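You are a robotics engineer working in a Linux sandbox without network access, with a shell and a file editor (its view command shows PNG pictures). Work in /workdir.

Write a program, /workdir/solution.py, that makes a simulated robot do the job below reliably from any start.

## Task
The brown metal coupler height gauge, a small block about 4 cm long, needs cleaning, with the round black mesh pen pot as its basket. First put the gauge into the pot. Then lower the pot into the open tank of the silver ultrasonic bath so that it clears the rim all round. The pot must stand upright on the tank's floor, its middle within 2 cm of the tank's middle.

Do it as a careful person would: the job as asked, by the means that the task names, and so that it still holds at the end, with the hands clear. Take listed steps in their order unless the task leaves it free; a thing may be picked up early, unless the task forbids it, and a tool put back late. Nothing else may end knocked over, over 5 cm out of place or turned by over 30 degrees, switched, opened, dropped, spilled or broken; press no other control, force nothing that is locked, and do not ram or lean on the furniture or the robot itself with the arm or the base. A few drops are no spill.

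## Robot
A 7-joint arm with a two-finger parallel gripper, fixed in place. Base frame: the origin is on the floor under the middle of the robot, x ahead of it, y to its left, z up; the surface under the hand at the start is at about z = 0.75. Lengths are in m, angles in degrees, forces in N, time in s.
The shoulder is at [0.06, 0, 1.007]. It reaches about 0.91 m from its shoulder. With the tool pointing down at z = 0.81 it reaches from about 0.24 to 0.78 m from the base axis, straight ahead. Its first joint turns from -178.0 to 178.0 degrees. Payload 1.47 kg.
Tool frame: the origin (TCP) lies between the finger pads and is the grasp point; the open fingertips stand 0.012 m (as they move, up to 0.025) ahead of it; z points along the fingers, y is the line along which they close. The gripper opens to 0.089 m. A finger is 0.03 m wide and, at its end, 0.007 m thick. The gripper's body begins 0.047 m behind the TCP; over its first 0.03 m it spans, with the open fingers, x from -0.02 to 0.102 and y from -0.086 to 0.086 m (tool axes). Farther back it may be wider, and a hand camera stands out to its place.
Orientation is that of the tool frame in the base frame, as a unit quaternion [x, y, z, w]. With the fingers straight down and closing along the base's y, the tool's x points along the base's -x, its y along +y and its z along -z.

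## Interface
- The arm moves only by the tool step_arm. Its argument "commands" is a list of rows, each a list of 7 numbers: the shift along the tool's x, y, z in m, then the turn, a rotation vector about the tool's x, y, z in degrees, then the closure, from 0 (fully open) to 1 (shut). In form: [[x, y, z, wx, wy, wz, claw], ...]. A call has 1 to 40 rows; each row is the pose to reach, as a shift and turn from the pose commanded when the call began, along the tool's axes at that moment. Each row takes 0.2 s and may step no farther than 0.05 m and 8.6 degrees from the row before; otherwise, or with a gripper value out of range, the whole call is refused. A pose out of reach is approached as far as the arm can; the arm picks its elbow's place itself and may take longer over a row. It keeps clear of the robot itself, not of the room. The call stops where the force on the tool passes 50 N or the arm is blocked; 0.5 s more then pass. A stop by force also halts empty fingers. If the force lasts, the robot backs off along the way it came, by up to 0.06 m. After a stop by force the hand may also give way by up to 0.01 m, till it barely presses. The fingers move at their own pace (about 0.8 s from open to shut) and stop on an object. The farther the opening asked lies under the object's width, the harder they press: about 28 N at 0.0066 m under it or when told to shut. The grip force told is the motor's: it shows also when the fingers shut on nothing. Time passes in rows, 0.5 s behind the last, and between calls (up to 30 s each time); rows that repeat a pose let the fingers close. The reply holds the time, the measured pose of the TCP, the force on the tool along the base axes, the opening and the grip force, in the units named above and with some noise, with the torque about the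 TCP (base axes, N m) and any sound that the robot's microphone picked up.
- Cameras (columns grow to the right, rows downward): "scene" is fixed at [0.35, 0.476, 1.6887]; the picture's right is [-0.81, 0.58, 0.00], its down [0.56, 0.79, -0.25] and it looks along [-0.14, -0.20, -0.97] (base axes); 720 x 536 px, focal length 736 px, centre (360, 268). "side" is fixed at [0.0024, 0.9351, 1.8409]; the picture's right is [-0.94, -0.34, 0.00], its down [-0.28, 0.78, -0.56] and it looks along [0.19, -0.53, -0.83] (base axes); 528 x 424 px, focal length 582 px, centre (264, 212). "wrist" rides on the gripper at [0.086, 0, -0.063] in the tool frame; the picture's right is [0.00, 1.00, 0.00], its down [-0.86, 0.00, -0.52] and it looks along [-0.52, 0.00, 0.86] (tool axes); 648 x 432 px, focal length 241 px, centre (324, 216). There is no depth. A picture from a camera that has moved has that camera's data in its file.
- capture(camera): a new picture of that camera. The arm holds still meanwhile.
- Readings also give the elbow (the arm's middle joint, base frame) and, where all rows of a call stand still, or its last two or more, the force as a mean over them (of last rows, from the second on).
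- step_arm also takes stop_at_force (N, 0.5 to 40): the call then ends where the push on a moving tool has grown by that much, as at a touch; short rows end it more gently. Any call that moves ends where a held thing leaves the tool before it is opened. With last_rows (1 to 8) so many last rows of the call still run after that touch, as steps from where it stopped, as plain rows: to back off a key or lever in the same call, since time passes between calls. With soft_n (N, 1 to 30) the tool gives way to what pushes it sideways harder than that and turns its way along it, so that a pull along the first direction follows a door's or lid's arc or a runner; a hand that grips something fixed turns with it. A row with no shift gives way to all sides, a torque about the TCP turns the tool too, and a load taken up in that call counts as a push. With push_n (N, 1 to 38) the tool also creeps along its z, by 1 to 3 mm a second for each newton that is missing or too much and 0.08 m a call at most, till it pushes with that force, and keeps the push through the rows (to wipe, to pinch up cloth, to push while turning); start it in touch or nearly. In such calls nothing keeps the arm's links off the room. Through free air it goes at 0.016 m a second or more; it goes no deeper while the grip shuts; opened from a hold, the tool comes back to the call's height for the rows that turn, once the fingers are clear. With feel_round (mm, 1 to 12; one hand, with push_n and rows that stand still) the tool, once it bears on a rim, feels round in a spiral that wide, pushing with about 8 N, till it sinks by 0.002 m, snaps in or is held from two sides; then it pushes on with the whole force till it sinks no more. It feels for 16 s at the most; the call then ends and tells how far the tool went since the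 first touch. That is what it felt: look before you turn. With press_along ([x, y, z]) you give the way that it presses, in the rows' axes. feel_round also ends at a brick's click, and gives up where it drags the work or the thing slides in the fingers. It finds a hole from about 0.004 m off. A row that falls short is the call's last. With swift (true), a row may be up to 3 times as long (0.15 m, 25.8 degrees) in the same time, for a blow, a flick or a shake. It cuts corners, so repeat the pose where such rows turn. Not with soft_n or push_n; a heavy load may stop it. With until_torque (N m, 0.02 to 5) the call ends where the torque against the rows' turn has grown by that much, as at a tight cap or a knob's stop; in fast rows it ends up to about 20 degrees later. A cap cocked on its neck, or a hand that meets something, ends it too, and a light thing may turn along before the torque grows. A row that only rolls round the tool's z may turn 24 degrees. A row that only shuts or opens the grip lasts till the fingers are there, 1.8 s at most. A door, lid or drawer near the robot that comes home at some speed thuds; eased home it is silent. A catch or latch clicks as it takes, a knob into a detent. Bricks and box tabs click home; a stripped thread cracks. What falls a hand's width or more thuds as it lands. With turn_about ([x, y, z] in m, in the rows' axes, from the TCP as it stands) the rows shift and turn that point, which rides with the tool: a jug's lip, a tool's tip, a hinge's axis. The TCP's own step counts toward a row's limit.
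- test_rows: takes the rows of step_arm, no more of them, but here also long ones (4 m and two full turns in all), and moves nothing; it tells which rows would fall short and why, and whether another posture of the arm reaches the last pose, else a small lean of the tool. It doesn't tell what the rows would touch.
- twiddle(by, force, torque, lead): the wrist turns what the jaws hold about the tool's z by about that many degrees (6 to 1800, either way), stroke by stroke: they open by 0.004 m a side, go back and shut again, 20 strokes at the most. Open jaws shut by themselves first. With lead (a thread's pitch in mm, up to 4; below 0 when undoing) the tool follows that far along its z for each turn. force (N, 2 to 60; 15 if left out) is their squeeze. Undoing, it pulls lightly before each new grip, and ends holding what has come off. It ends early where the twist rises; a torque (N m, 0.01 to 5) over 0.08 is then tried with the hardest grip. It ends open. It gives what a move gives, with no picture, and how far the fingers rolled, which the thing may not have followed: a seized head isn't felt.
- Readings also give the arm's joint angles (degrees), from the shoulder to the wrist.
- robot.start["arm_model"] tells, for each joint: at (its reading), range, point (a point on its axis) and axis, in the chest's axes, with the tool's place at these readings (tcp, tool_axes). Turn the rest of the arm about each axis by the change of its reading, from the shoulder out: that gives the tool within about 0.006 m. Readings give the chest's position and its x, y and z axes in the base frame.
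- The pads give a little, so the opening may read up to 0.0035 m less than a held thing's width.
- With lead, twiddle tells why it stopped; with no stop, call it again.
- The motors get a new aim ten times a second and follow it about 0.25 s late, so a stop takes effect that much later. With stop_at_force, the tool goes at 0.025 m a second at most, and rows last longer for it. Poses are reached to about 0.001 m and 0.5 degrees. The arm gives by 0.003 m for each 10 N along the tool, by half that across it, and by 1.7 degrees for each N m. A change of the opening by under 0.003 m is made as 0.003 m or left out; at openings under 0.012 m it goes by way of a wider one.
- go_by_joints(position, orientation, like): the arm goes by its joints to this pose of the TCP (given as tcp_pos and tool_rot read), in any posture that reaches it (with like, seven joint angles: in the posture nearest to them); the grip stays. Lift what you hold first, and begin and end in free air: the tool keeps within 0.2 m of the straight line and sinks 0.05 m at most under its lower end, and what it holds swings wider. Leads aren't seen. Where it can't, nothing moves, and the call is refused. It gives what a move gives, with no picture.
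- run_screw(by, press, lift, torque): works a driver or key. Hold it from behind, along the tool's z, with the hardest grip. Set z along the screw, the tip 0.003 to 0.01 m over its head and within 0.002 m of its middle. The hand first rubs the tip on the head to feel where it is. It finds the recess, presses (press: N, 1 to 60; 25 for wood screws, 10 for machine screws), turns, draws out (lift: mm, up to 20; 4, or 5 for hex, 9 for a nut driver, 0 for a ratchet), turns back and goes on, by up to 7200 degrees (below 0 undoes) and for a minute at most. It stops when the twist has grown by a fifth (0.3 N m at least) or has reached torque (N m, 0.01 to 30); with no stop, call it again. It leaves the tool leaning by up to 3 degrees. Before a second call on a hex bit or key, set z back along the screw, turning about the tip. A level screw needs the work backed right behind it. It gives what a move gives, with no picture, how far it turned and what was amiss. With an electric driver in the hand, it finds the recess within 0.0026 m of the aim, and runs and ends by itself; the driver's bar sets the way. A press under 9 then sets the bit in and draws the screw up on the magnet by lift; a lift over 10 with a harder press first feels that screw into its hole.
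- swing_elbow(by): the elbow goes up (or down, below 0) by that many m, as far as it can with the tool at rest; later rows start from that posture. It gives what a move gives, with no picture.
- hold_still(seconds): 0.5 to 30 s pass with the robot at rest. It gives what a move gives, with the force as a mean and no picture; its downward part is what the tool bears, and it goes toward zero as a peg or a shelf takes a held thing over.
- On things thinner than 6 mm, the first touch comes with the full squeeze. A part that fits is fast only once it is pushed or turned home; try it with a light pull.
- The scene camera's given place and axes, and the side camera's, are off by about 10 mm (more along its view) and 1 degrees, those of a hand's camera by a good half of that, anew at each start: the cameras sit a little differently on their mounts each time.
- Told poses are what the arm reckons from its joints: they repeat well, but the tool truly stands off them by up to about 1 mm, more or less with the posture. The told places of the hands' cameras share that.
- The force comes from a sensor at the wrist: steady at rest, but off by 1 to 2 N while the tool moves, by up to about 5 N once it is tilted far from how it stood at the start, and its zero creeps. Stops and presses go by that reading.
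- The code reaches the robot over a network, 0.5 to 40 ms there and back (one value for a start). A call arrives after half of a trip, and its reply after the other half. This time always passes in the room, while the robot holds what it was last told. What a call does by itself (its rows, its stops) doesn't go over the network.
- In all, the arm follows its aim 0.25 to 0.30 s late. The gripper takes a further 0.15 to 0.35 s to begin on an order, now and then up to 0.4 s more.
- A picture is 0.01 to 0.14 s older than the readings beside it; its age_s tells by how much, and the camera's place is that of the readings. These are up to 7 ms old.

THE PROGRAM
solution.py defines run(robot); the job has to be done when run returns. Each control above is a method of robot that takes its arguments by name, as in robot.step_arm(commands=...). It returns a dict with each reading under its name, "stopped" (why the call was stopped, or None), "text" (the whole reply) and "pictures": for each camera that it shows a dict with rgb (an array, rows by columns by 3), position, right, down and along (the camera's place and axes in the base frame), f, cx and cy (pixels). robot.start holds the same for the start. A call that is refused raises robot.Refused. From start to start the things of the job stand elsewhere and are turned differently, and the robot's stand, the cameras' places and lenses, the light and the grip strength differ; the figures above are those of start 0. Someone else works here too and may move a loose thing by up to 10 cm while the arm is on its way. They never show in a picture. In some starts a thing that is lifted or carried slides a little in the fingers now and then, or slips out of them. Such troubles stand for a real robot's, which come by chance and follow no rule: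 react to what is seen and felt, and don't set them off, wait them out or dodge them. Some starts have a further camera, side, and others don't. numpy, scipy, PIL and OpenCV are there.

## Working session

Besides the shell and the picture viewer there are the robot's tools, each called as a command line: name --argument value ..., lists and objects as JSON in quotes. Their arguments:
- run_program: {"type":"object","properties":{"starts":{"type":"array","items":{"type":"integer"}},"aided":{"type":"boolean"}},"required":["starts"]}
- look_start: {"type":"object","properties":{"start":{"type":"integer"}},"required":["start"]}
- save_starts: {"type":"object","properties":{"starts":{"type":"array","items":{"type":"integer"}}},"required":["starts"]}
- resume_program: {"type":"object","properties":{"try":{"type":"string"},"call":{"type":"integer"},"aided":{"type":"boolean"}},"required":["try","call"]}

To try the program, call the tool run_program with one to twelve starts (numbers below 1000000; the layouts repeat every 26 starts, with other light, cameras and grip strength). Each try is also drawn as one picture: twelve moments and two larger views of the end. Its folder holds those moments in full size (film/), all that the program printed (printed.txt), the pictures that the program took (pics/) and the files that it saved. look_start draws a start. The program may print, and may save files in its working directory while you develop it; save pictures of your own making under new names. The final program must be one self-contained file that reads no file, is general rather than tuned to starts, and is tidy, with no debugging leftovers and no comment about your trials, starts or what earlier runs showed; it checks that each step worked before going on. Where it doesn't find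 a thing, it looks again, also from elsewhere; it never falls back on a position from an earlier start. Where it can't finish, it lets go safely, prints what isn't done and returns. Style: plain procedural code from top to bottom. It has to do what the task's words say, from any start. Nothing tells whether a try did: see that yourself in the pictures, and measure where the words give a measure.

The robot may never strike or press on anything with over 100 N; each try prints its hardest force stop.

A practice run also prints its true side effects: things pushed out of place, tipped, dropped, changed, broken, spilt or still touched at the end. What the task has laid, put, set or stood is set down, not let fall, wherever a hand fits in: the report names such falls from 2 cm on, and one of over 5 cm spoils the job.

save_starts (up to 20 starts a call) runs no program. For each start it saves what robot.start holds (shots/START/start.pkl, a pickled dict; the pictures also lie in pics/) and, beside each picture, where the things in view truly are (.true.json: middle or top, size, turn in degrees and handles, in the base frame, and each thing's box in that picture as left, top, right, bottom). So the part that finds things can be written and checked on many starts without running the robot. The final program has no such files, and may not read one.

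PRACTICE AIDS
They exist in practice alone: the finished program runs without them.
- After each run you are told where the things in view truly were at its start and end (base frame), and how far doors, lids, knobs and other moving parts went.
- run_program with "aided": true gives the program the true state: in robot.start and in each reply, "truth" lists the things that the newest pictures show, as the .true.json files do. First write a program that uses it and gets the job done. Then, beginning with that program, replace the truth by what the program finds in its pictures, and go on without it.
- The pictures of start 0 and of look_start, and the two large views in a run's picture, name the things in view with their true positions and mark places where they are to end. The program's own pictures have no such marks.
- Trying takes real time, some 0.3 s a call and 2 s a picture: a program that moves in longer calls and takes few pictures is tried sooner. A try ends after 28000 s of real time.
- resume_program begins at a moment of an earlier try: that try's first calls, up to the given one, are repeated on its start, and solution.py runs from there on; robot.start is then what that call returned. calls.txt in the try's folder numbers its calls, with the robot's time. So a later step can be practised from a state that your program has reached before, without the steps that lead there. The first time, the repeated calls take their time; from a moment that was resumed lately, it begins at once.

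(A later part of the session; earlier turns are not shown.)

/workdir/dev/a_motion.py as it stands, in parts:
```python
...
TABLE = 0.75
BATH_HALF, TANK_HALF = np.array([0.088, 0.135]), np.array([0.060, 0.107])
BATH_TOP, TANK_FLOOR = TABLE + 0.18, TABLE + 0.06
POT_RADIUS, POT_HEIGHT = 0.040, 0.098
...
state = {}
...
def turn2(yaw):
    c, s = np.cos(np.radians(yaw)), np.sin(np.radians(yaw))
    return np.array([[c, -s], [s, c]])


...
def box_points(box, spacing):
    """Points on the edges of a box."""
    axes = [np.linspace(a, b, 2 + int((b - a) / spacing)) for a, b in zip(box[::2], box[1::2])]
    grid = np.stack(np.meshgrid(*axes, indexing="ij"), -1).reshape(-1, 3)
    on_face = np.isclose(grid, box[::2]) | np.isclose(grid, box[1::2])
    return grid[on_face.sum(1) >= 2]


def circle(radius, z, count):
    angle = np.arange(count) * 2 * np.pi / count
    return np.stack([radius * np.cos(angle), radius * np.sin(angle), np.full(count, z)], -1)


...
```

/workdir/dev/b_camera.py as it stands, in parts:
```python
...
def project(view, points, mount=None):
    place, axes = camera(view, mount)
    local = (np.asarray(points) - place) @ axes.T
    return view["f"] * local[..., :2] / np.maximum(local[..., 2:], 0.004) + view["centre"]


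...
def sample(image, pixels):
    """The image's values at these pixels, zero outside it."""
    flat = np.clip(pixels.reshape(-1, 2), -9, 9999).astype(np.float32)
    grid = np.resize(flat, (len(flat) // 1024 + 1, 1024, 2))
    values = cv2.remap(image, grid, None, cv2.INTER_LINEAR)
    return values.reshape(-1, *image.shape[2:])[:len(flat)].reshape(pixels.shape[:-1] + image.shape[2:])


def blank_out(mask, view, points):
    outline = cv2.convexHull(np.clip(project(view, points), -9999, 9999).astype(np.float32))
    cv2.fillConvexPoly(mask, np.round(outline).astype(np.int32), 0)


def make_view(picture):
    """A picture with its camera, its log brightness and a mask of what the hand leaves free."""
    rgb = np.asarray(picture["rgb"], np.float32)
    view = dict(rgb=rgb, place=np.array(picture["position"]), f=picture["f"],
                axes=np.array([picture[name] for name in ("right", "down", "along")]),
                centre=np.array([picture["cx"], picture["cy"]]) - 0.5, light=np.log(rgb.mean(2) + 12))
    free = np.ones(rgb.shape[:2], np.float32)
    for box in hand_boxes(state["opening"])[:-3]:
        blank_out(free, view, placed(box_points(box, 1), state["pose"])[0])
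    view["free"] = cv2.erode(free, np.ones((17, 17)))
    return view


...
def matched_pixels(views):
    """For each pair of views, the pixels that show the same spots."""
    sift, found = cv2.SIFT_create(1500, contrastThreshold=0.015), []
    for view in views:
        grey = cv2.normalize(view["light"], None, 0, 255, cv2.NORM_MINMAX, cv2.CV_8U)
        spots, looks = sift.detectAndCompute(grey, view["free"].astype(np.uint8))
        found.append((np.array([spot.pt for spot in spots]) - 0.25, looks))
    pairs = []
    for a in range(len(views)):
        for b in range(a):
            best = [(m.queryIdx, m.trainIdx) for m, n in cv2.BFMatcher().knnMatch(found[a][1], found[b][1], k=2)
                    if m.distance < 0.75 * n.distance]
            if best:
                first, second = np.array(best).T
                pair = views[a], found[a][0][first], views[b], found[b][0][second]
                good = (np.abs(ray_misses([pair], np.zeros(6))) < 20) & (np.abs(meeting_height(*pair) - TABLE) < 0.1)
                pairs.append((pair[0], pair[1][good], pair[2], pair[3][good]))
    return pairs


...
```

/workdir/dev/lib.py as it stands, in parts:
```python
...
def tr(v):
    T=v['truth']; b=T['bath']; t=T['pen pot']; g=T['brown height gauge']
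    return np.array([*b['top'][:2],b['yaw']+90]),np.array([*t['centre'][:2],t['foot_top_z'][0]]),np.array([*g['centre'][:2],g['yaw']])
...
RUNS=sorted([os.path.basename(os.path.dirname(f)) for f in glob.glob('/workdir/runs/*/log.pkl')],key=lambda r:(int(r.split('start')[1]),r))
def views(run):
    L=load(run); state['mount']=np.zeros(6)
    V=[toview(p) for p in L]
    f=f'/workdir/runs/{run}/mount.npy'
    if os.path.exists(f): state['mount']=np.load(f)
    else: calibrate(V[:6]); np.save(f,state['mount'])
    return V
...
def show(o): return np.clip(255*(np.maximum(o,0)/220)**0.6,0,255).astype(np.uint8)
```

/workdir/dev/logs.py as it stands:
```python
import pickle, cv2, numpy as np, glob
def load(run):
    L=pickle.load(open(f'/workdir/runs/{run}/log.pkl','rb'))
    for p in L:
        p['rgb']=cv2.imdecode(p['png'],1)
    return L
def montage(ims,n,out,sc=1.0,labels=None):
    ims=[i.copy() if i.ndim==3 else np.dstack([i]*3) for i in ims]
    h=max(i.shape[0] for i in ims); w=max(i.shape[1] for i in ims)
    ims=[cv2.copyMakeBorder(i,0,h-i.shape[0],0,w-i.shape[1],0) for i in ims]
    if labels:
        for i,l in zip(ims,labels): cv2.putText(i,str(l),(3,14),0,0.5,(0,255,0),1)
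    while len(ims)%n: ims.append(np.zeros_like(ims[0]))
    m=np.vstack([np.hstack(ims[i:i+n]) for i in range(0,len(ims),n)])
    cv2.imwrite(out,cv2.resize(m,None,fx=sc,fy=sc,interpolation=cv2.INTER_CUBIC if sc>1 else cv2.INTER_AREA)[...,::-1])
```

View /workdir/m1.png

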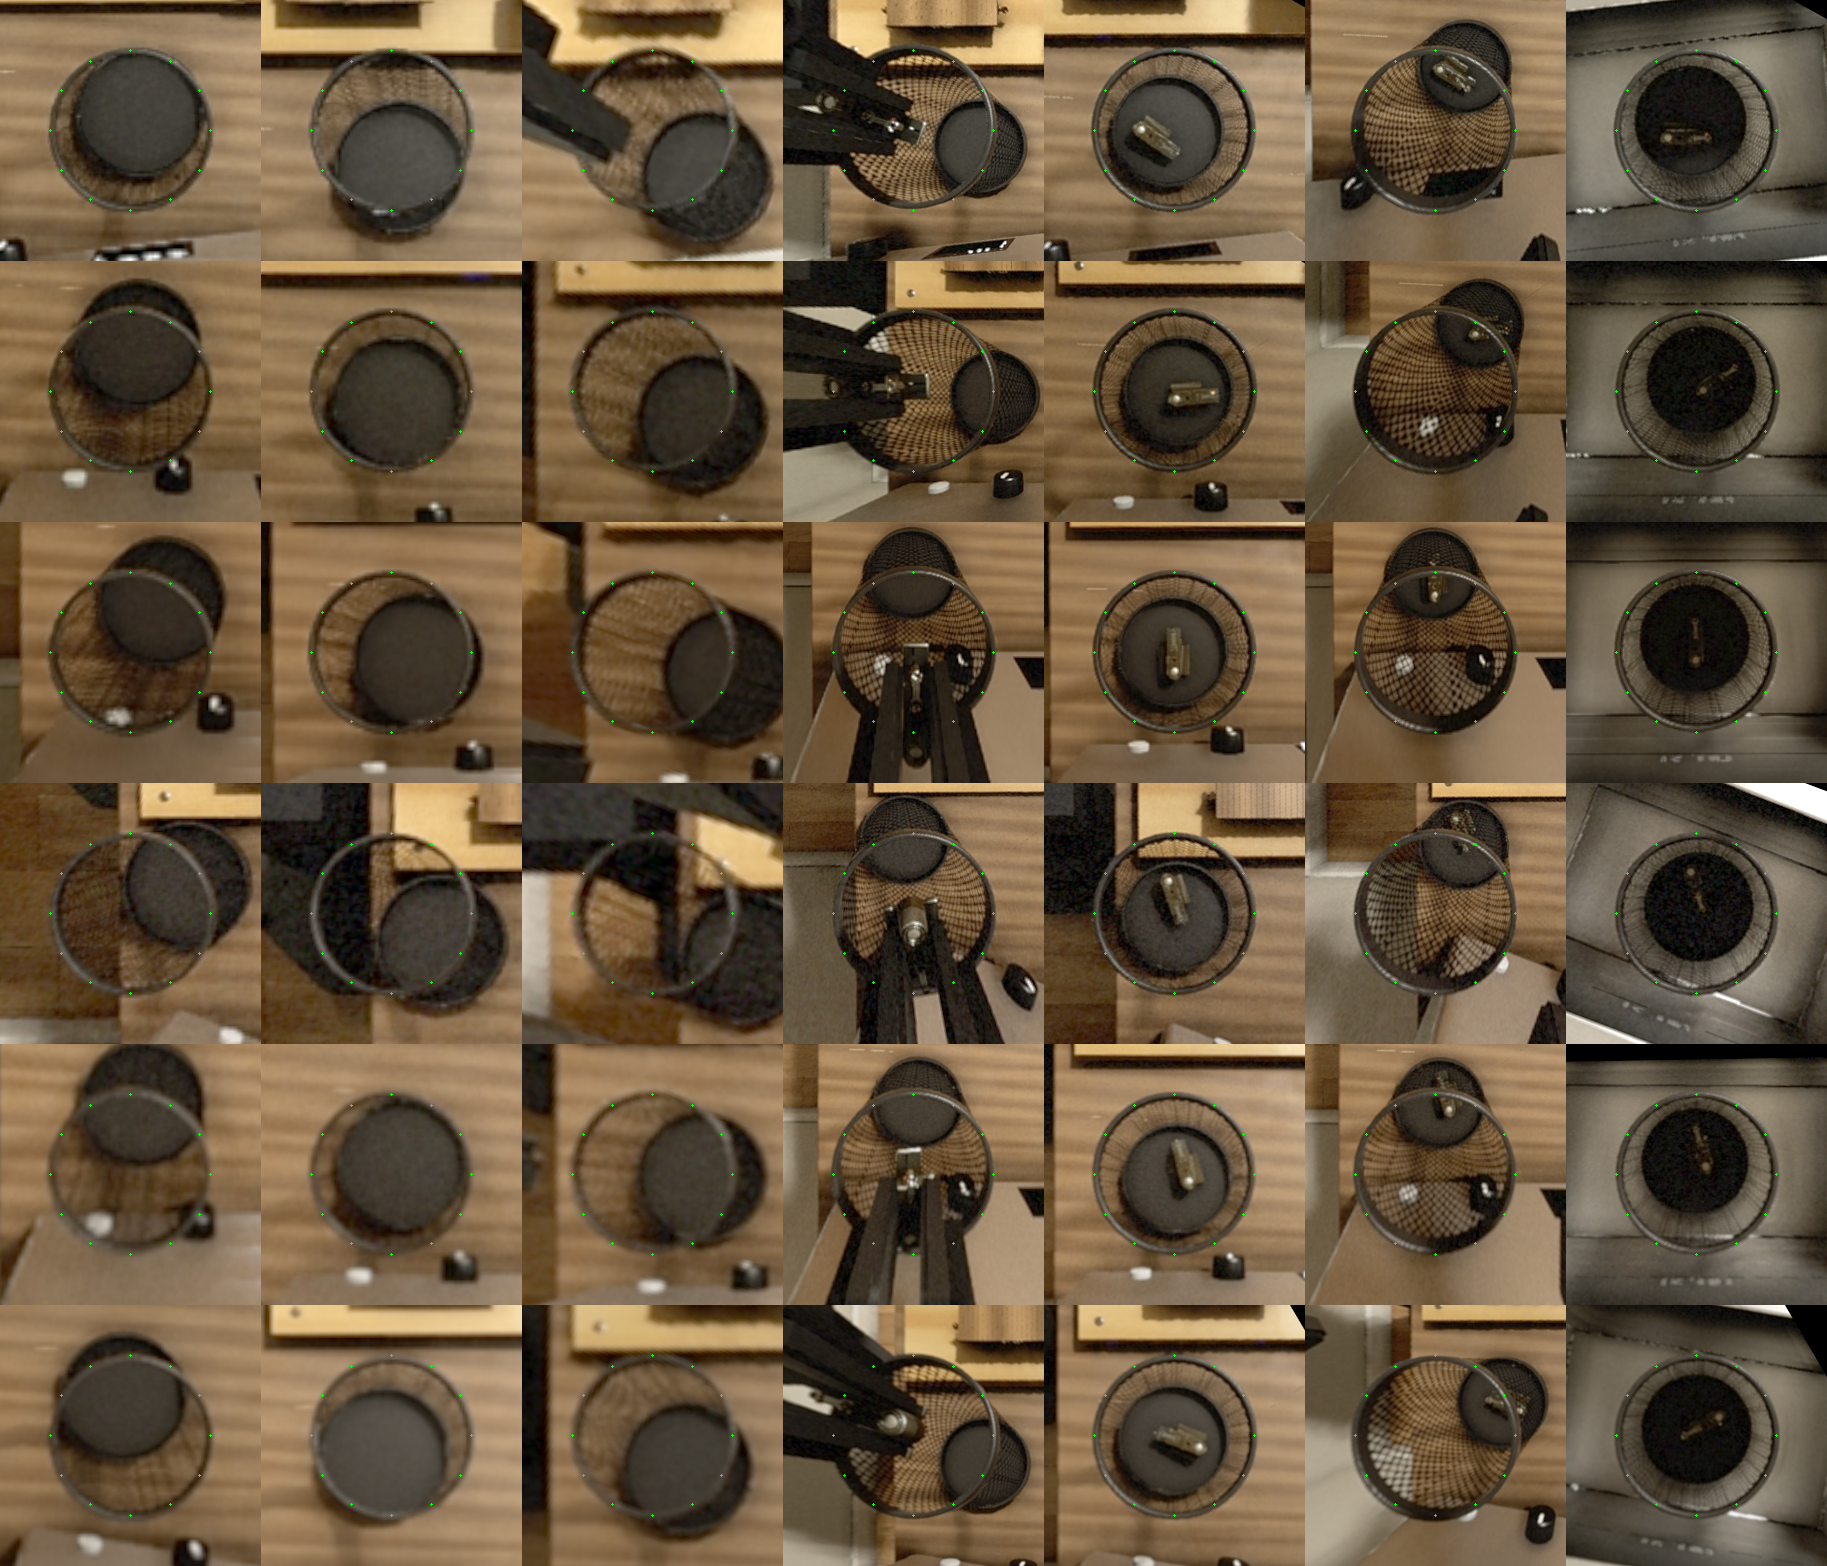

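```bash
cd /workdir/dev; python - <<'EOF'
s=open('b_camera.py').read()
s=s.replace('''    """A picture with its camera, its log brightness and a mask of what the hand leaves free."""
    rgb = np.asarray(picture["rgb"], np.float32)
''','''    """A picture with its camera, a tone that is low on dark and grey things, and a mask of what the hand leaves free."""
    rgb = np.asarray(picture["rgb"], np.float32)
    red, _, blue = np.log(cv2.GaussianBlur(rgb, (0, 0), 0.7) + 15).transpose(2, 0, 1)
''').replace('''light=np.log(rgb.mean(2) + 12))''','''tone=2 * red - blue)''').replace('''cv2.normalize(view["light"], None''','''cv2.normalize(np.log(view["rgb"].mean(2) + 12), None''')
open('b_camera.py','w').write(s)
EOF
cat > c_find.py <<'EOF'


# ---------------------------------------------------------------- finding things

def laid_out(points, guesses):
    """A thing's points in the base frame, for each guess (x, y, yaw) at its place."""
    turns = Rotation.from_rotvec(np.radians(guesses[:, 2:]) * [0, 0, 1]).as_matrix()
    return points @ turns.transpose(0, 2, 1) + guesses[:, None] * [1, 1, 0]


def contrast(views, probes, guesses):
    """From -1 to 1, how surely the first of each pair of probes shows a higher tone than the second."""
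    points = laid_out(np.vstack(probes), guesses)
    total, seen = 0, 0.15 * len(probes[0])
    for view in views:
        pixels = project(view, points)
        high, low = np.split(sample(view["tone"], pixels), 2, axis=1)
        free = np.minimum(*np.split(sample(view["free"], pixels), 2, axis=1))
        total, seen = total + (free * np.tanh((high - low) / 0.4)).sum(1), seen + free.sum(1)
    return total / seen


def search(score, middle, steps, counts):
    """The best guess on a grid round the middle, and its score."""
    axes = [at + step * np.arange(-count, count + 1) for at, step, count in zip(middle, steps, counts)]
    guesses = np.stack(np.meshgrid(*axes), -1).reshape(-1, 3)
    scores = np.concatenate([score(part) for part in np.array_split(guesses, len(guesses) // 2000 + 1)])
    return guesses[scores.argmax()], scores.max()


def tank_probes(gap, count):
    """Points on the bright rim, and over the dark tank beside them."""
    along = np.linspace(-0.8, 0.8, count)
    sides = np.vstack([np.column_stack([np.full(count, side), along])[:, ::order]
                       for side in (-1, 1) for order in (1, -1)])
    return [np.column_stack([sides * TANK_HALF + np.trunc(sides) * by, np.full(len(sides), BATH_TOP)])
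            for by in (gap, -gap)]


def find_bath(views, near, within):
    """The bath's place, or None."""
    count = int(within / 0.014)
    bath, _ = search(lambda g: contrast(views, tank_probes(0.013, 4), g), [*near[:2], 0], (0.014, 0.014, 7),
                     (count, count, 13))
    for gap in (0.005, 0.002):
        bath, score = search(lambda g: contrast(views, tank_probes(gap, 12), g), bath,
                             (gap / 2, gap / 2, gap * 250), (5, 5, 4))
    state['dbg'] = score
    return bath if score > 0.45 else None


def pot_probes(foot, gap, count, with_rim):
    """Points round the pot's dark base and rim, and on them."""
    rings = [(POT_RADIUS - 0.001, gap, foot + 0.004)] + [(POT_RADIUS, 0.0015, foot + POT_HEIGHT - 0.002)] * with_rim
    return [np.vstack([circle(radius + side * by, z, count) for radius, by, z in rings]) for side in (1, -1)]


def find_pot(views, near, within, foot=TABLE):
    """The upright pot's place and the height of its foot, or None."""
    count = int(within / 0.005)
    pot, _ = search(lambda g: contrast(views, pot_probes(foot, 0.006, 20, False), g), [*near[:2], 0],
                    (0.005, 0.005, 0), (count, count, 0))
    pot, score = search(lambda g: contrast(views, pot_probes(foot, 0.002, 60, True), g), pot,
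                        (0.0005, 0.0005, 0), (16, 16, 0))
    state['dbg'] = score
    return np.array([*pot[:2], foot]) if score > 0.2 else None
EOF
cat > t4.py <<'EOF'
from lib import *
def e(a,b): return None if a is None else np.round((a-b)*[1000,1000,1],1).tolist()
for r in RUNS:
    V=views(r); b,p,g=tr(V[5])
    t=time.time(); B=find_bath(V[:6],(0.35,0.48),0.3); sb=state['dbg']; t1=time.time()-t
    P=find_pot(V[:6],(0.35,0.48),0.3); sp=state['dbg']
    print(r,'bath',e(B,b),'%.2f'%sb,'pot',e(P,p)[:2],'%.2f'%sp,'%.1f %.1f'%(t1,time.time()-t-t1),end=' | ')
    for tag in ('overpot','potview','p60','above','final'):
        for v in [v for v in V if v['tag']==tag][:1]:
            p=tr(v)[1]; P=find_pot([v],p,0.12 if p[2]<0.8 else 0.08,p[2])
            print(tag[:4],None if P is None else np.round((P-p)[:2]@turn2(v['pose'][3])*1000,1).tolist(),'%.2f'%state['dbg'],end=' ')
    for v in [v for v in V if v['tag']=='overbath'][-1:]:
        b=tr(v)[0]; B=find_bath([v],b,0.12); print('ob',e(B,b),'%.2f'%state['dbg'],end='')
    print()
EOF
python t4.py
```

```text
010_start0 bath [-0.5, 1.5, 0.8] 0.89 pot [-0.5, -0.5] 0.62 0.5 0.2 | over [2.4, -0.7] 0.58 potv [0.2, -0.4] 0.60 p60 [0.9, -0.6] 0.54 abov [1.5, 0.3] 0.46 fina [-0.4, -0.2] 0.64 ob [1.5, 0.5, 0.0] 0.70
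010_start1 bath [-1.0, 1.0, 0.0] 0.83 pot [0.5, 1.0] 0.57 0.5 0.2 | over [1.1, -0.3] 0.56 potv [-91.1, -62.6] 0.26 p60 [1.1, -0.3] 0.54 abov [5.0, -3.5] 0.44 fina [1.1, -0.3] 0.67 ob [-2.0, -0.5, 0.0] 0.70
011_start2 bath [-0.5, -0.0, 0.0] 0.90 pot [-0.0, -0.5] 0.60 0.5 0.2 | over [1.5, -2.0] 0.41 potv [-0.4, -0.3] 0.65 p60 [0.0, 0.0] 0.57 abov [-0.5, 1.0] 0.40 fina [-1.1, -0.1] 0.65 ob [-2.0, -0.5, 0.0] 0.76
011_start4 bath [0.5, 0.5, 0.0] 0.91 pot [-1.0, 2.5] 0.43 0.5 0.2 | over [-125.4, -81.5] 0.37 potv None 0.18 p60 [1.8, -0.1] 0.39 abov [2.1, 2.4] 0.40 fina [-0.9, 0.6] 0.62 ob [-9.5, -1.0, 0.2] 0.68
011_start7 bath [-0.5, 0.5, 0.2] 0.87 pot [0.5, -1.5] 0.64 0.5 0.2 | over [1.0, 0.0] 0.53 potv None 0.15 p60 [1.5, -0.0] 0.60 abov [0.0, 0.0] 0.49 fina [-0.5, -1.0] 0.70 ob [-2.0, -0.5, 0.5] 0.73
011_start9 bath [-2.0, -1.0, 0.0] 0.83 pot [-1.0, -1.0] 0.52 0.5 0.2 | over [1.0, -2.0] 0.56 potv [-0.5, -2.0] 0.56 p60 [0.5, -2.0] 0.60 abov [2.5, -2.0] 0.41 fina [-0.6, -2.4] 0.71 ob [-1.5, -1.5, 0.5] 0.80
011_start10 bath [-0.5, 2.0, 0.8] 0.86 pot [1.5, -1.0] 0.49 0.5 0.2 | over [2.1, 0.6] 0.58 potv [-5.2, -101.1] 0.25 p60 [2.1, 0.2] 0.63 abov [1.4, 0.6] 0.49 fina [1.1, -0.1] 0.73 ob [-0.5, 0.5, 0.8] 0.75
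010_start11 bath [-2.5, 1.5, 0.0] 0.81 pot [2.0, -0.5] 0.51 0.5 0.2 | over [122.4, -14.9] 0.34 potv [0.1, 1.1] 0.64 p60 None 0.19 abov [1.8, -1.2] 0.51 fina [0.3, 1.5] 0.73 ob [-1.5, 0.0, 0.0] 0.55
010_start12 bath [-2.0, -1.0, 0.0] 0.83 pot [-0.0, -2.0] 0.67 0.5 0.2 | over [0.5, -0.5] 0.62 potv [-113.7, -114.8] 0.31 p60 [0.5, -0.5] 0.62 abov [0.0, 0.0] 0.56 fina [-0.5, 0.0] 0.73 ob [0.0, 0.0, 0.0] 0.71
010_start14 bath [-0.5, -0.0, -0.5] 0.78 pot [1.0, -1.0] 0.60 0.4 0.2 | over [-142.4, -53.3] 0.20 potv [-0.5, -1.0] 0.64 p60 [-0.5, -1.5] 0.42 ob None 0.37
011_start16 bath [0.5, 0.0, -0.2] 0.87 pot [1.5, 0.0] 0.57 0.5 0.2 | over [0.9, 0.3] 0.51 potv [86.5, -101.2] 0.27 p60 [2.1, 1.7] 0.53 abov [1.4, 0.8] 0.52 fina [0.3, 0.4] 0.66 ob [1.0, -1.0, 0.5] 0.72
011_start17 bath [-0.0, -0.0, 0.0] 0.84 pot [1.5, 0.0] 0.52 0.5 0.2 | over [-12.3, -3.2] 0.28 potv [0.1, -1.8] 0.58 p60 [-12.7, -3.0] 0.20 abov [5.0, -1.5] 0.46 fina [-0.3, -1.5] 0.74 ob [-0.5, 0.5, 0.0] 0.69
011_start18 bath [1.0, 0.0, -0.2] 0.90 pot [1.0, -0.5] 0.53 0.5 0.2 | over [2.4, 1.9] 0.47 potv [0.4, 1.4] 0.62 p60 [2.4, 1.9] 0.54 abov [2.4, 1.6] 0.41 fina [-0.3, 0.4] 0.63 ob [0.5, -0.5, -0.5] 0.75
011_start19 bath [-0.5, 1.5, 0.0] 0.87 pot [-110.0, 263.5] 0.32 0.5 0.2 | over [-0.5, 0.5] 0.52 potv [-96.3, -71.3] 0.23 p60 [-0.1, 1.1] 0.53 abov [-3.5, 1.0] 0.42 fina [-1.7, -0.4] 0.61 ob [-0.5, 1.0, 0.0] 0.75
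011_start21 bath [-0.5, 0.5, 0.2] 0.92 pot [1.5, 0.0] 0.67 0.5 0.2 | over [151.4, -61.0] 0.34 potv [0.4, 1.0] 0.62 p60 [2.2, 0.5] 0.61 abov [4.5, -3.0] 0.41 fina [-0.8, -0.6] 0.65 ob [-0.5, 1.5, 0.5] 0.80
011_start22 bath [-0.5, 1.0, 0.8] 0.88 pot [0.0, 0.5] 0.58 0.5 0.2 | over [73.9, -102.9] 0.40 potv [-11.6, 7.1] 0.37 p60 [-3.9, 3.9] 0.33 
010_start23 bath [-0.5, -1.0, -0.5] 0.72 pot [2.0, -0.5] 0.57 0.5 0.2 | over [-0.1, 0.5] 0.61 potv [-0.8, 1.9] 0.62 p60 [-0.1, 0.5] 0.64 abov [3.0, 0.0] 0.58 fina [0.7, 1.7] 0.76 ob [2.0, 3.0, -1.5] 0.45
011_start24 bath [-0.5, -2.0, -0.5] 0.86 pot [1.5, -1.0] 0.56 0.5 0.2 | over [2.5, -1.0] 0.54 potv [1.0, -0.5] 0.58 p60 [3.0, -1.0] 0.59 abov [2.0, -0.5] 0.35 fina [0.9, -0.6] 0.70 ob [0.5, -1.0, 0.5] 0.74
```

```bash
cd /workdir/dev; python - <<'EOF'
s=open('c_find.py').read()
i=s.index('def pot_probes')
s=s[:i]+'''def pot_score(views, foot, gap, count, guesses):
    """How well the views show a dark base with a dark rim above it."""
    floor, top, ring = foot + 0.004, foot + POT_HEIGHT - 0.002, circle(POT_RADIUS - 0.0012, 0, count)
    base = contrast(views, [circle(POT_RADIUS - 0.001 + by, floor, count) for by in (gap, -gap)], guesses)
    rim = contrast(views, [np.vstack([circle(POT_RADIUS + gap, top, count), circle(POT_RADIUS - 0.004 - gap, top, count)]),
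                           np.vstack([ring, ring]) + [0, 0, top]], guesses)
    return np.sqrt(np.maximum(base, 0) * np.maximum(rim, 0))


def find_pot(views, near, within, foot=TABLE):
    """The upright pot's place and the height of its foot, or None."""
    count = int(within / 0.003)
    pot, _ = search(lambda g: pot_score(views, foot, 0.003, 20, g), [*near[:2], 0], (0.003, 0.003, 0), (count, count, 0))
    pot, score = search(lambda g: pot_score(views, foot, 0.002, 60, g), pot, (0.0005, 0.0005, 0), (8, 8, 0))
    state['dbg'] = score
    return np.array([*pot[:2], foot]) if score > 0.1 else None
'''
open('c_find.py','w').write(s)
EOF
cat > t5.py <<'EOF'
from lib import *
def second(W,p,near,within):
    count=int(within/0.003)
    f=lambda g: pot_score(W,p[2],0.003,20,g)*(np.linalg.norm(g[:,:2]-p[:2],axis=1)>0.012)
    q,_=search(f,[*near[:2],0],(0.003,0.003,0),(count,count,0))
    return search(lambda g: pot_score(W,p[2],0.002,60,g)*(np.linalg.norm(g[:,:2]-p[:2],axis=1)>0.012),q,(0.0005,0.0005,0),(8,8,0))[1]
for r in RUNS:
    V=views(r); b,p,g=tr(V[5])
    t=time.time()
    P=find_pot(V[:6],(0.35,0.48),0.3); sp=state['dbg']
    print(r[4:],'pot',np.round((P-p)[:2]*1000,1),'%.2f/%.2f'%(sp,second(V[:6],p,(0.35,0.48),0.3)),end=' | ')
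    for tag in ('overpot','potview','p60','above','final'):
        for v in [v for v in V if v['tag']==tag][:1]:
            p=tr(v)[1]; w=0.12 if p[2]<0.8 else 0.08; P=find_pot([v],p,w,p[2])
            print(tag[:4],None if P is None else np.round((P-p)[:2]@turn2(v['pose'][3])*1000,1).tolist(),'%.2f/%.2f'%(state['dbg'],second([v],p,p,w)),end=' ')
    print()
EOF
python t5.py
```

```text
start0 pot [-0.5 -0.5] 0.50/0.18 | over [2.4, -0.7] 0.55/0.20 potv [0.0, 0.0] 0.52/0.15 p60 [1.4, -0.4] 0.45/0.22 abov [-4.0, 0.4] 0.36/0.11 fina [-0.4, -0.2] 0.60/0.12 
start1 pot [0.5 0. ] 0.47/0.16 | over [1.1, -0.3] 0.56/0.20 potv [0.6, 0.8] 0.59/0.20 p60 [0.4, -0.3] 0.43/0.22 abov [5.0, -3.5] 0.36/0.16 fina [1.1, -0.3] 0.54/0.13 
start2 pot [-0.  -0.5] 0.46/0.16 | over [2.0, 0.5] 0.42/0.22 potv [0.3, -0.4] 0.60/0.24 p60 [0.7, -0.2] 0.44/0.22 abov [-5.0, 1.5] 0.31/0.14 fina [-0.7, 0.2] 0.61/0.15 
start4 pot [-0.5  3. ] 0.23/0.15 | over [2.5, 1.5] 0.45/0.16 potv [-0.7, 0.2] 0.49/0.26 p60 [1.7, 1.0] 0.38/0.11 abov [8.8, -4.0] 0.26/0.17 fina [-1.2, 1.0] 0.57/0.11 
start7 pot [ 0.5 -1. ] 0.50/0.17 | over [1.0, 0.0] 0.53/0.14 potv [-0.5, -0.0] 0.59/0.31 p60 [1.0, -0.0] 0.47/0.14 abov [-5.5, 0.5] 0.35/0.17 fina [-0.5, -0.5] 0.66/0.11 
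start9 pot [-0.5 -1.5] 0.40/0.11 | over [0.5, -2.0] 0.50/0.13 potv [-1.0, -1.5] 0.55/0.23 p60 [0.5, -2.0] 0.44/0.16 abov [3.0, -5.0] 0.34/0.13 fina [0.1, -2.5] 0.57/0.09 
start10 pot [1.5 5.5] 0.17/0.14 | over [1.6, 0.2] 0.54/0.21 potv [1.1, -0.1] 0.46/0.23 p60 [1.8, -0.4] 0.49/0.26 abov [-4.2, 1.0] 0.43/0.13 fina [0.9, 0.3] 0.71/0.11 
start11 pot [ 2. -2.] 0.38/0.14 | over [-5.1, -2.6] 0.39/0.17 potv [0.1, 1.1] 0.56/0.17 p60 [62.7, -34.3] 0.23/0.23 abov [3.6, -2.3] 0.36/0.16 fina [0.1, 1.1] 0.69/0.12 
start12 pot [-0.5 -1. ] 0.43/0.20 | over [0.5, -0.5] 0.60/0.11 potv [-0.5, -0.5] 0.55/0.27 p60 [0.5, -1.0] 0.48/0.22 abov [-5.5, 0.5] 0.43/0.12 fina [0.0, 0.0] 0.68/0.11 
start14 pot [1. 0.] 0.36/0.16 | over [0.4, -1.8] 0.30/0.20 potv [-0.0, -1.0] 0.57/0.19 p60 [-0.5, -1.5] 0.32/0.19 
start16 pot [2. 0.] 0.43/0.09 | over [0.8, 0.8] 0.48/0.14 potv [0.5, 0.9] 0.55/0.23 p60 [1.2, 1.1] 0.50/0.14 abov [-0.3, 1.5] 0.38/0.13 fina [0.1, 1.1] 0.65/0.14 
start17 pot [ 1.5 -0.5] 0.47/0.22 | over [1.2, -1.9] 0.34/0.10 potv [0.4, -1.4] 0.56/0.15 p60 [124.3, 29.3] 0.20/0.20 abov [5.5, -2.5] 0.36/0.13 fina [-0.3, -1.5] 0.72/0.12 
start18 pot [ 1.5 -0.5] 0.48/0.21 | over [2.6, 1.5] 0.43/0.15 potv [0.5, 2.0] 0.57/0.19 p60 [1.5, 1.4] 0.43/0.19 abov [6.7, -4.2] 0.30/0.17 fina [-0.5, 0.9] 0.60/0.11 
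start19 pot [1.5 1. ] 0.42/0.19 | over [-1.0, 0.5] 0.49/0.26 potv [-1.1, 1.5] 0.57/0.24 p60 [-0.6, 1.3] 0.43/0.27 abov [-5.5, 1.0] 0.36/0.17 fina [-0.8, 0.8] 0.51/0.18 
start21 pot [1.5 0. ] 0.48/0.12 | over [1.4, 0.5] 0.50/0.17 potv [0.4, 1.0] 0.56/0.25 p60 [1.5, 0.6] 0.48/0.28 abov [4.5, -4.0] 0.37/0.16 fina [-0.8, -0.6] 0.54/0.12 
start22 pot [0.5 0. ] 0.53/0.17 | over [-128.0, 21.7] 0.14/0.14 potv [10.8, 6.6] 0.28/0.28 p60 [3.3, 2.4] 0.27/0.24 
start23 pot [ 2.  -0.5] 0.41/0.16 | over [-0.2, 1.0] 0.52/0.24 potv [-0.8, 1.9] 0.53/0.17 p60 [-0.7, 0.9] 0.38/0.14 abov [4.5, -1.0] 0.40/0.13 fina [0.7, 1.7] 0.69/0.12 
start24 pot [ 1.5 -1.5] 0.39/0.12 | over [3.0, -1.0] 0.50/0.10 potv [0.5, -0.0] 0.52/0.32 p60 [2.5, -1.0] 0.44/0.09 abov [5.5, -3.5] 0.26/0.19 fina [1.6, -0.8] 0.56/0.13 
```

```bash
cd /workdir/dev; cat > t6.py <<'EOF'
from lib import *
rows=[];lab=[]
for r,tag in (('010_start11','p60'),('011_start17','p60'),('010_start14','overpot'),('011_start22','overpot'),('011_start22','potview'),('011_start22','p60'),('011_start9','lost'),('011_start4','lost'),('011_start24','lost')):
    V=views(r); v=[v for v in V if v['tag']==tag][0]; rows.append(show(v['rgb'])); lab.append(r+tag)
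montage(rows,3,'../m1.png',1.0,lab)
EOF
python t6.py
```

```text
Traceback (most recent call last):
  File "/workdir/dev/t6.py", line 4, in <module>
    V=views(r); v=[v for v in V if v['tag']==tag][0]; rows.append(show(v['rgb'])); lab.append(r+tag)
                  ~~~~~~~~~~~~~~~~~~~~~~~~~~~~~~~^^^
IndexError: list index out of range
```

View /workdir/m1.png

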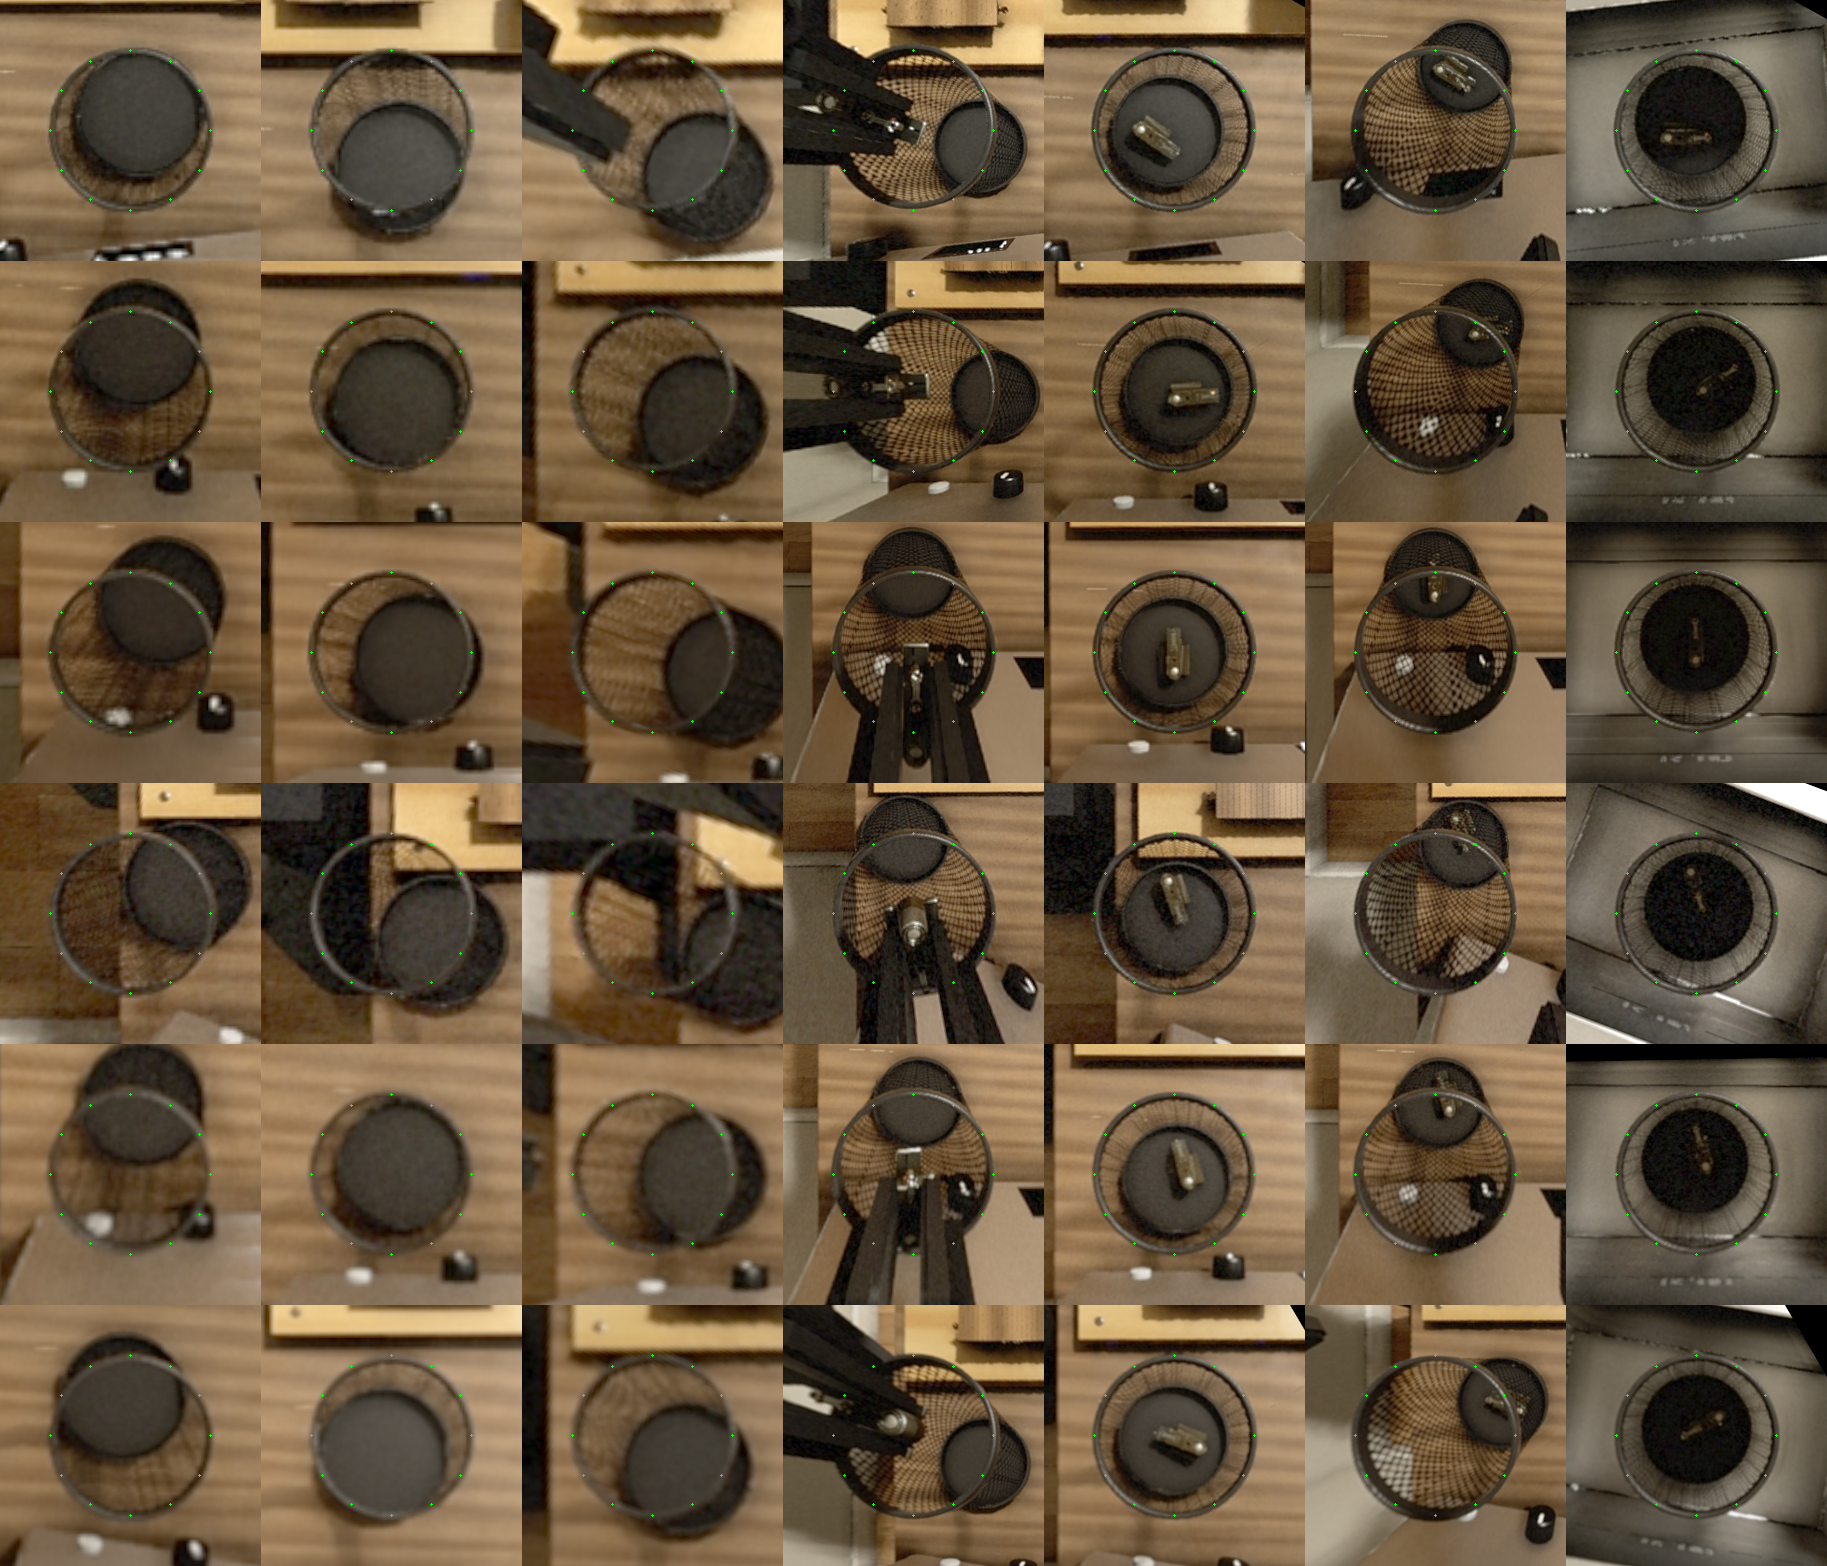

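```bash
cd /workdir/dev; sed -i "s/('011_start9','lost')/('011_start9','overbath')/; s/('011_start24','lost')/('011_start10','survey')/" t6.py; sed -i "s#m1.png',1.0#m1.png',0.8#" t6.py; python t6.py && echo ok
```

```text
ok
```

View /workdir/m1.png

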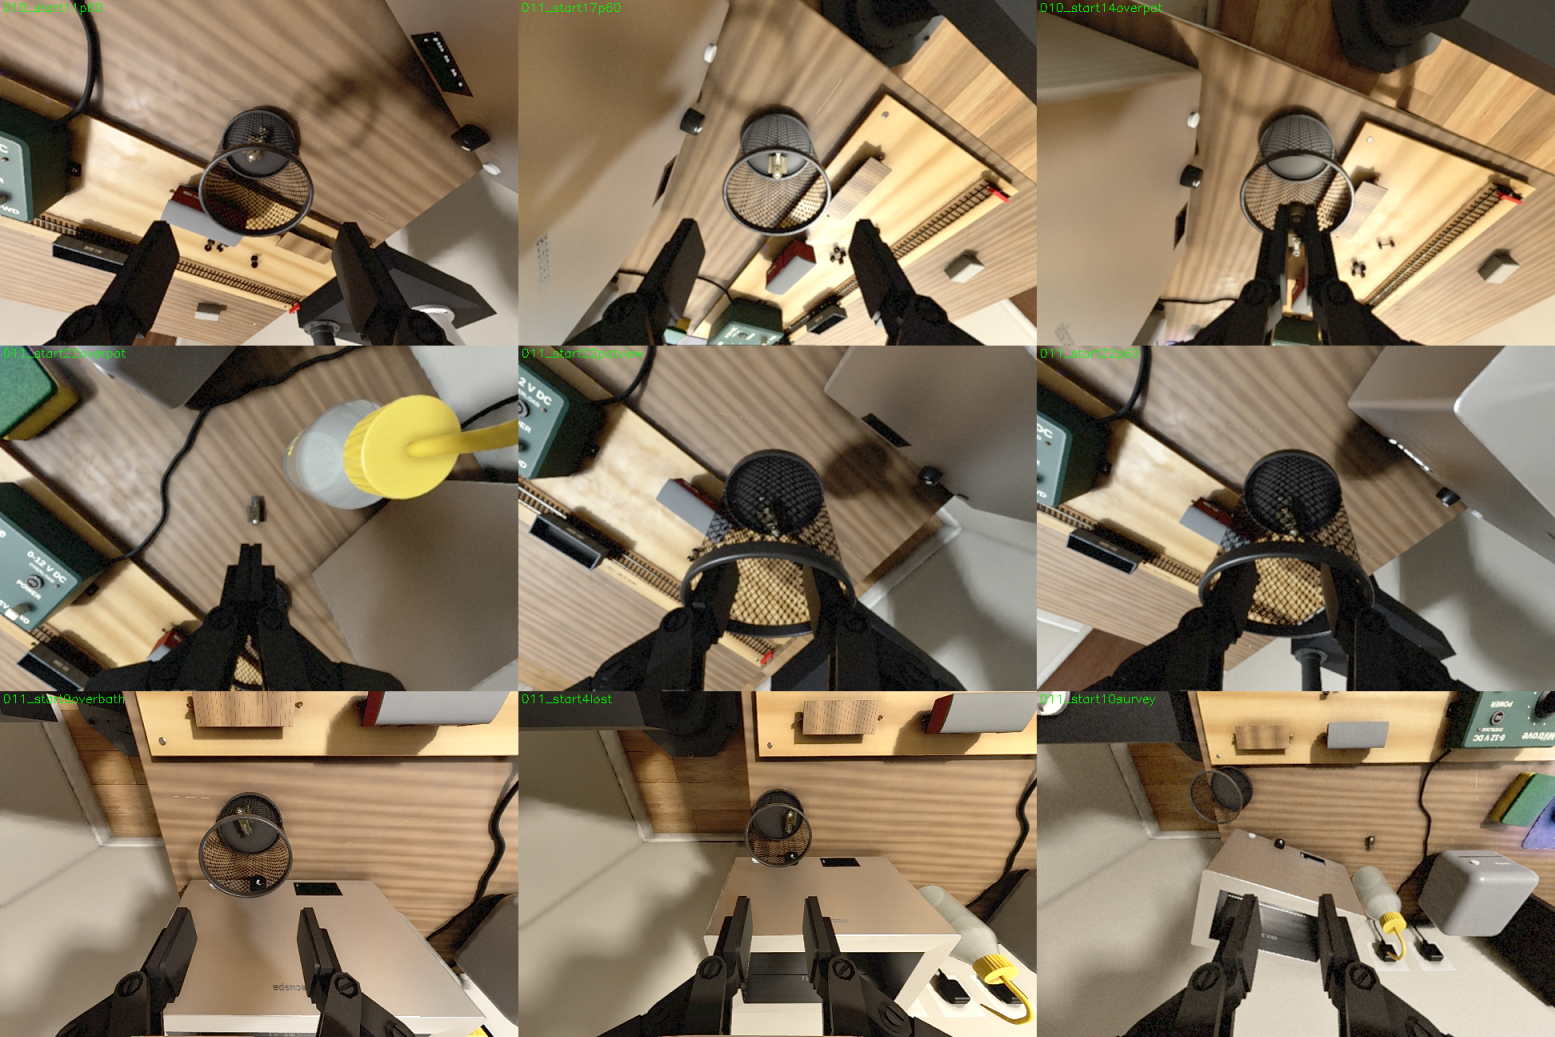

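```bash
cd /workdir/dev; cat > t7.py <<'EOF'
from lib import *
import itertools
def edginess(views, quads, guesses, s):
    points = laid_out(np.vstack(quads), guesses)
    total, seen = 0, 0.15 * len(quads[0])
    for view in views:
        pixels = project(view, points)
        a,b,c,d = np.split(sample(view["col"], pixels), 4, axis=1)
        free = np.min(np.split(sample(view["free"], pixels), 4, axis=1),0)
        total = total + (free * (np.tanh(np.linalg.norm(a-b,axis=-1)/s)-np.tanh(np.linalg.norm(c-d,axis=-1)/s))).sum(1)
        seen = seen + free.sum(1)
    return total / seen
def ringq(r,z,gap,n):
    c=circle(r,z,n); u=circle(gap,0,n); t=u[:,[1,0,2]]*[-1,1,0]
    return [c+u,c-u,c+t,c-t]
def mk(kind):
    def f(W,foot,gap,n,g):
        floor, top = foot + 0.004, foot + POT_HEIGHT - 0.002
        base = np.maximum(contrast(W, [circle(POT_RADIUS - 0.001 + by, floor, n) for by in (gap, -gap)], g),0)
        if kind=='old': return pot_score(W,foot,gap,n,g)
        rim=np.maximum(edginess(W,[np.vstack(x) for x in zip(ringq(0.0400,top,gap*0.75,n),ringq(0.0368,top,gap*0.75,n))],g,0.3),0)
        if kind=='edge': return np.sqrt(base*rim)
        b2=np.maximum(edginess(W,ringq(0.039,floor,gap,n),g,0.3),0)
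        if kind=='edge2': return np.sqrt(b2*rim)
        if kind=='edge3': return np.sqrt((base+b2)/2*rim)
    return f
def fit(f,W,p,near,within,other):
    count=int(within/0.003)
    k=lambda g: (np.linalg.norm(g[:,:2]-p[:2],axis=1)>0.012)==other
    q,_=search(lambda g:f(W,p[2],0.003,20,g)*k(g),[*near[:2],0],(0.003,0.003,0),(count,count,0))
    return search(lambda g: f(W,p[2],0.002,60,g)*k(g),q,(0.0005,0.0005,0),(8,8,0))
R={}
for r in RUNS:
    V=views(r)
    for v in V:
        l=np.log(cv2.GaussianBlur(v['rgb'],(0,0),0.7)+15); v['col']=np.dstack([l.mean(2),1.5*(l[...,0]-l[...,2])])
    sets=[('survey',V[:6],(0.33,0.48),0.2)]
    for tag in ('overpot','potview','p60','above','final'):
        for v in [v for v in V if v['tag']==tag][-1:]:
            if r.endswith('22'): continue
            sets.append((tag,[v],tr(v)[1],0.1))
    for tag,W,near,w in sets:
        p=tr(W[-1])[1]
        for kind in ('old','edge','edge2','edge3'):
            q,s=fit(mk(kind),W,p,p,0.012,False); _,s2=fit(mk(kind),W,p,near,w,True)
            R.setdefault((tag,kind),[]).append([*((q-p)[:2]@turn2(W[0]['pose'][3])*1000),s,s2])
for k,v in R.items():
    v=np.array(v); print(k,'mean',v[:,:2].mean(0).round(1),'max',abs(v[:,:2]).max(0).round(1),'true min %.2f med %.2f'%(v[:,2].min(),np.median(v[:,2])),'false max %.2f'%v[:,3].max(),'ratio min %.2f'%(v[:,2]/v[:,3]).min())
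EOF
time python t7.py
```

```text
('survey', 'old') mean [0.9 0. ] max [2.  5.5] true min 0.17 med 0.43 false max 0.12 ratio min 1.47
('survey', 'edge') mean [ 0.3 -0. ] max [1.5 1.5] true min 0.46 med 0.54 false max 0.27 ratio min 2.03
('survey', 'edge2') mean [-0.1  0.5] max [2. 2.] true min 0.43 med 0.50 false max 0.30 ratio min 1.66
('survey', 'edge3') mean [0.2 0.1] max [1.5 1.5] true min 0.47 med 0.52 false max 0.27 ratio min 2.00
('overpot', 'old') mean [ 1.2 -0. ] max [3. 2.] true min 0.30 med 0.50 false max 0.22 ratio min 1.52
('overpot', 'edge') mean [1.5 0. ] max [3.5 2. ] true min 0.36 med 0.42 false max 0.23 ratio min 1.69
('overpot', 'edge2') mean [-1.5 -0.5] max [3.5 2.1] true min 0.35 med 0.42 false max 0.20 ratio min 1.98
('overpot', 'edge3') mean [1.3 0. ] max [3.5 2. ] true min 0.36 med 0.39 false max 0.19 ratio min 1.91
('potview', 'old') mean [0.1 0.2] max [1.1 3.2] true min 0.46 med 0.56 false max 0.24 ratio min 2.03
('potview', 'edge') mean [ 0.1 -0. ] max [2.1 2.8] true min 0.45 med 0.49 false max 0.27 ratio min 1.69
('potview', 'edge2') mean [ 0.3 -0. ] max [2.  3.2] true min 0.44 med 0.53 false max 0.25 ratio min 2.16
('potview', 'edge3') mean [ 0.2 -0.1] max [2.  3.2] true min 0.45 med 0.51 false max 0.25 ratio min 1.90
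('p60', 'old') mean [ 0.9 -0.1] max [3.6 3.3] true min 0.20 med 0.43 false max 0.27 ratio min 1.00
('p60', 'edge') mean [1.8 0. ] max [4.7 2.6] true min 0.36 med 0.50 false max 0.23 ratio min 1.90
('p60', 'edge2') mean [-1.  -0.2] max [2.5 1.8] true min 0.35 med 0.44 false max 0.23 ratio min 2.07
('p60', 'edge3') mean [ 1.6 -0. ] max [4.7 2.6] true min 0.34 med 0.46 false max 0.23 ratio min 1.98
('above', 'old') mean [ 1.1 -1.5] max [8.8 5. ] true min 0.26 med 0.36 false max 0.19 ratio min 1.41
('above', 'edge') mean [ 1.6 -0. ] max [4. 2.] true min 0.36 med 0.49 false max 0.19 ratio min 2.04
('above', 'edge2') mean [ 1.7 -0. ] max [4.  1.5] true min 0.27 med 0.38 false max 0.14 ratio min 2.97
('above', 'edge3') mean [ 1.6 -0. ] max [4. 2.] true min 0.32 med 0.44 false max 0.16 ratio min 2.30
('final', 'old') mean [-0.  0.] max [1.6 2.5] true min 0.51 med 0.61 false max 0.18 ratio min 2.80
('final', 'edge') mean [-0. -0.] max [2.  2.1] true min 0.51 med 0.60 false max 0.30 ratio min 1.93
('final', 'edge2') mean [-0.1 -0.1] max [2.  2.8] true min 0.40 med 0.49 false max 0.21 ratio min 2.16
('final', 'edge3') mean [-0.1 -0.1] max [2.  2.1] true min 0.46 med 0.55 false max 0.25 ratio min 2.00
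real	1m50.818s
user	1m57.295s
sys	0m4.044s
```

```bash
cd /workdir/dev; cat > t8.py <<'EOF'
from lib import *
import warnings; warnings.simplefilter('ignore')
def post(xy,r,z0,z1): return np.vstack([circle(r,z0,16),circle(r,z1,16)])+[xy[0],xy[1],0]
rows=[];lab=[]
for r in RUNS[:18:2]:
    V=views(r); b,p,g=tr(V[5]); w=np.array(V[5]['truth']['wash bottle']['centre'][:2])-[0.014,0]
    S=[]
    X,Y=np.meshgrid(np.arange(0.05,0.6,0.0015),np.arange(0.22,0.9,0.0015),indexing='ij'); P=np.dstack([X,Y,np.full(X.shape,0.756)])
    for v in V[:6]:
        m=v['free'].copy()
        blank_out(m,v,laid_out(box_points((-0.09,0.09,-0.137,0.137,TABLE,BATH_TOP),1),b[None])[0])
        blank_out(m,v,post(p,0.042,TABLE,TABLE+0.1))
        px=project(v,P); o=sample(v['rgb'],px); o[sample(m,px)<0.99]=np.nan; S.append(o)
    rows.append(show(np.nan_to_num(np.nanmedian(S,0)))); lab.append(r)
montage(rows,3,'../m1.png',1.3,lab)
EOF
time python t8.py
```

```text
real	0m4.306s
user	0m4.310s
sys	0m0.233s
```

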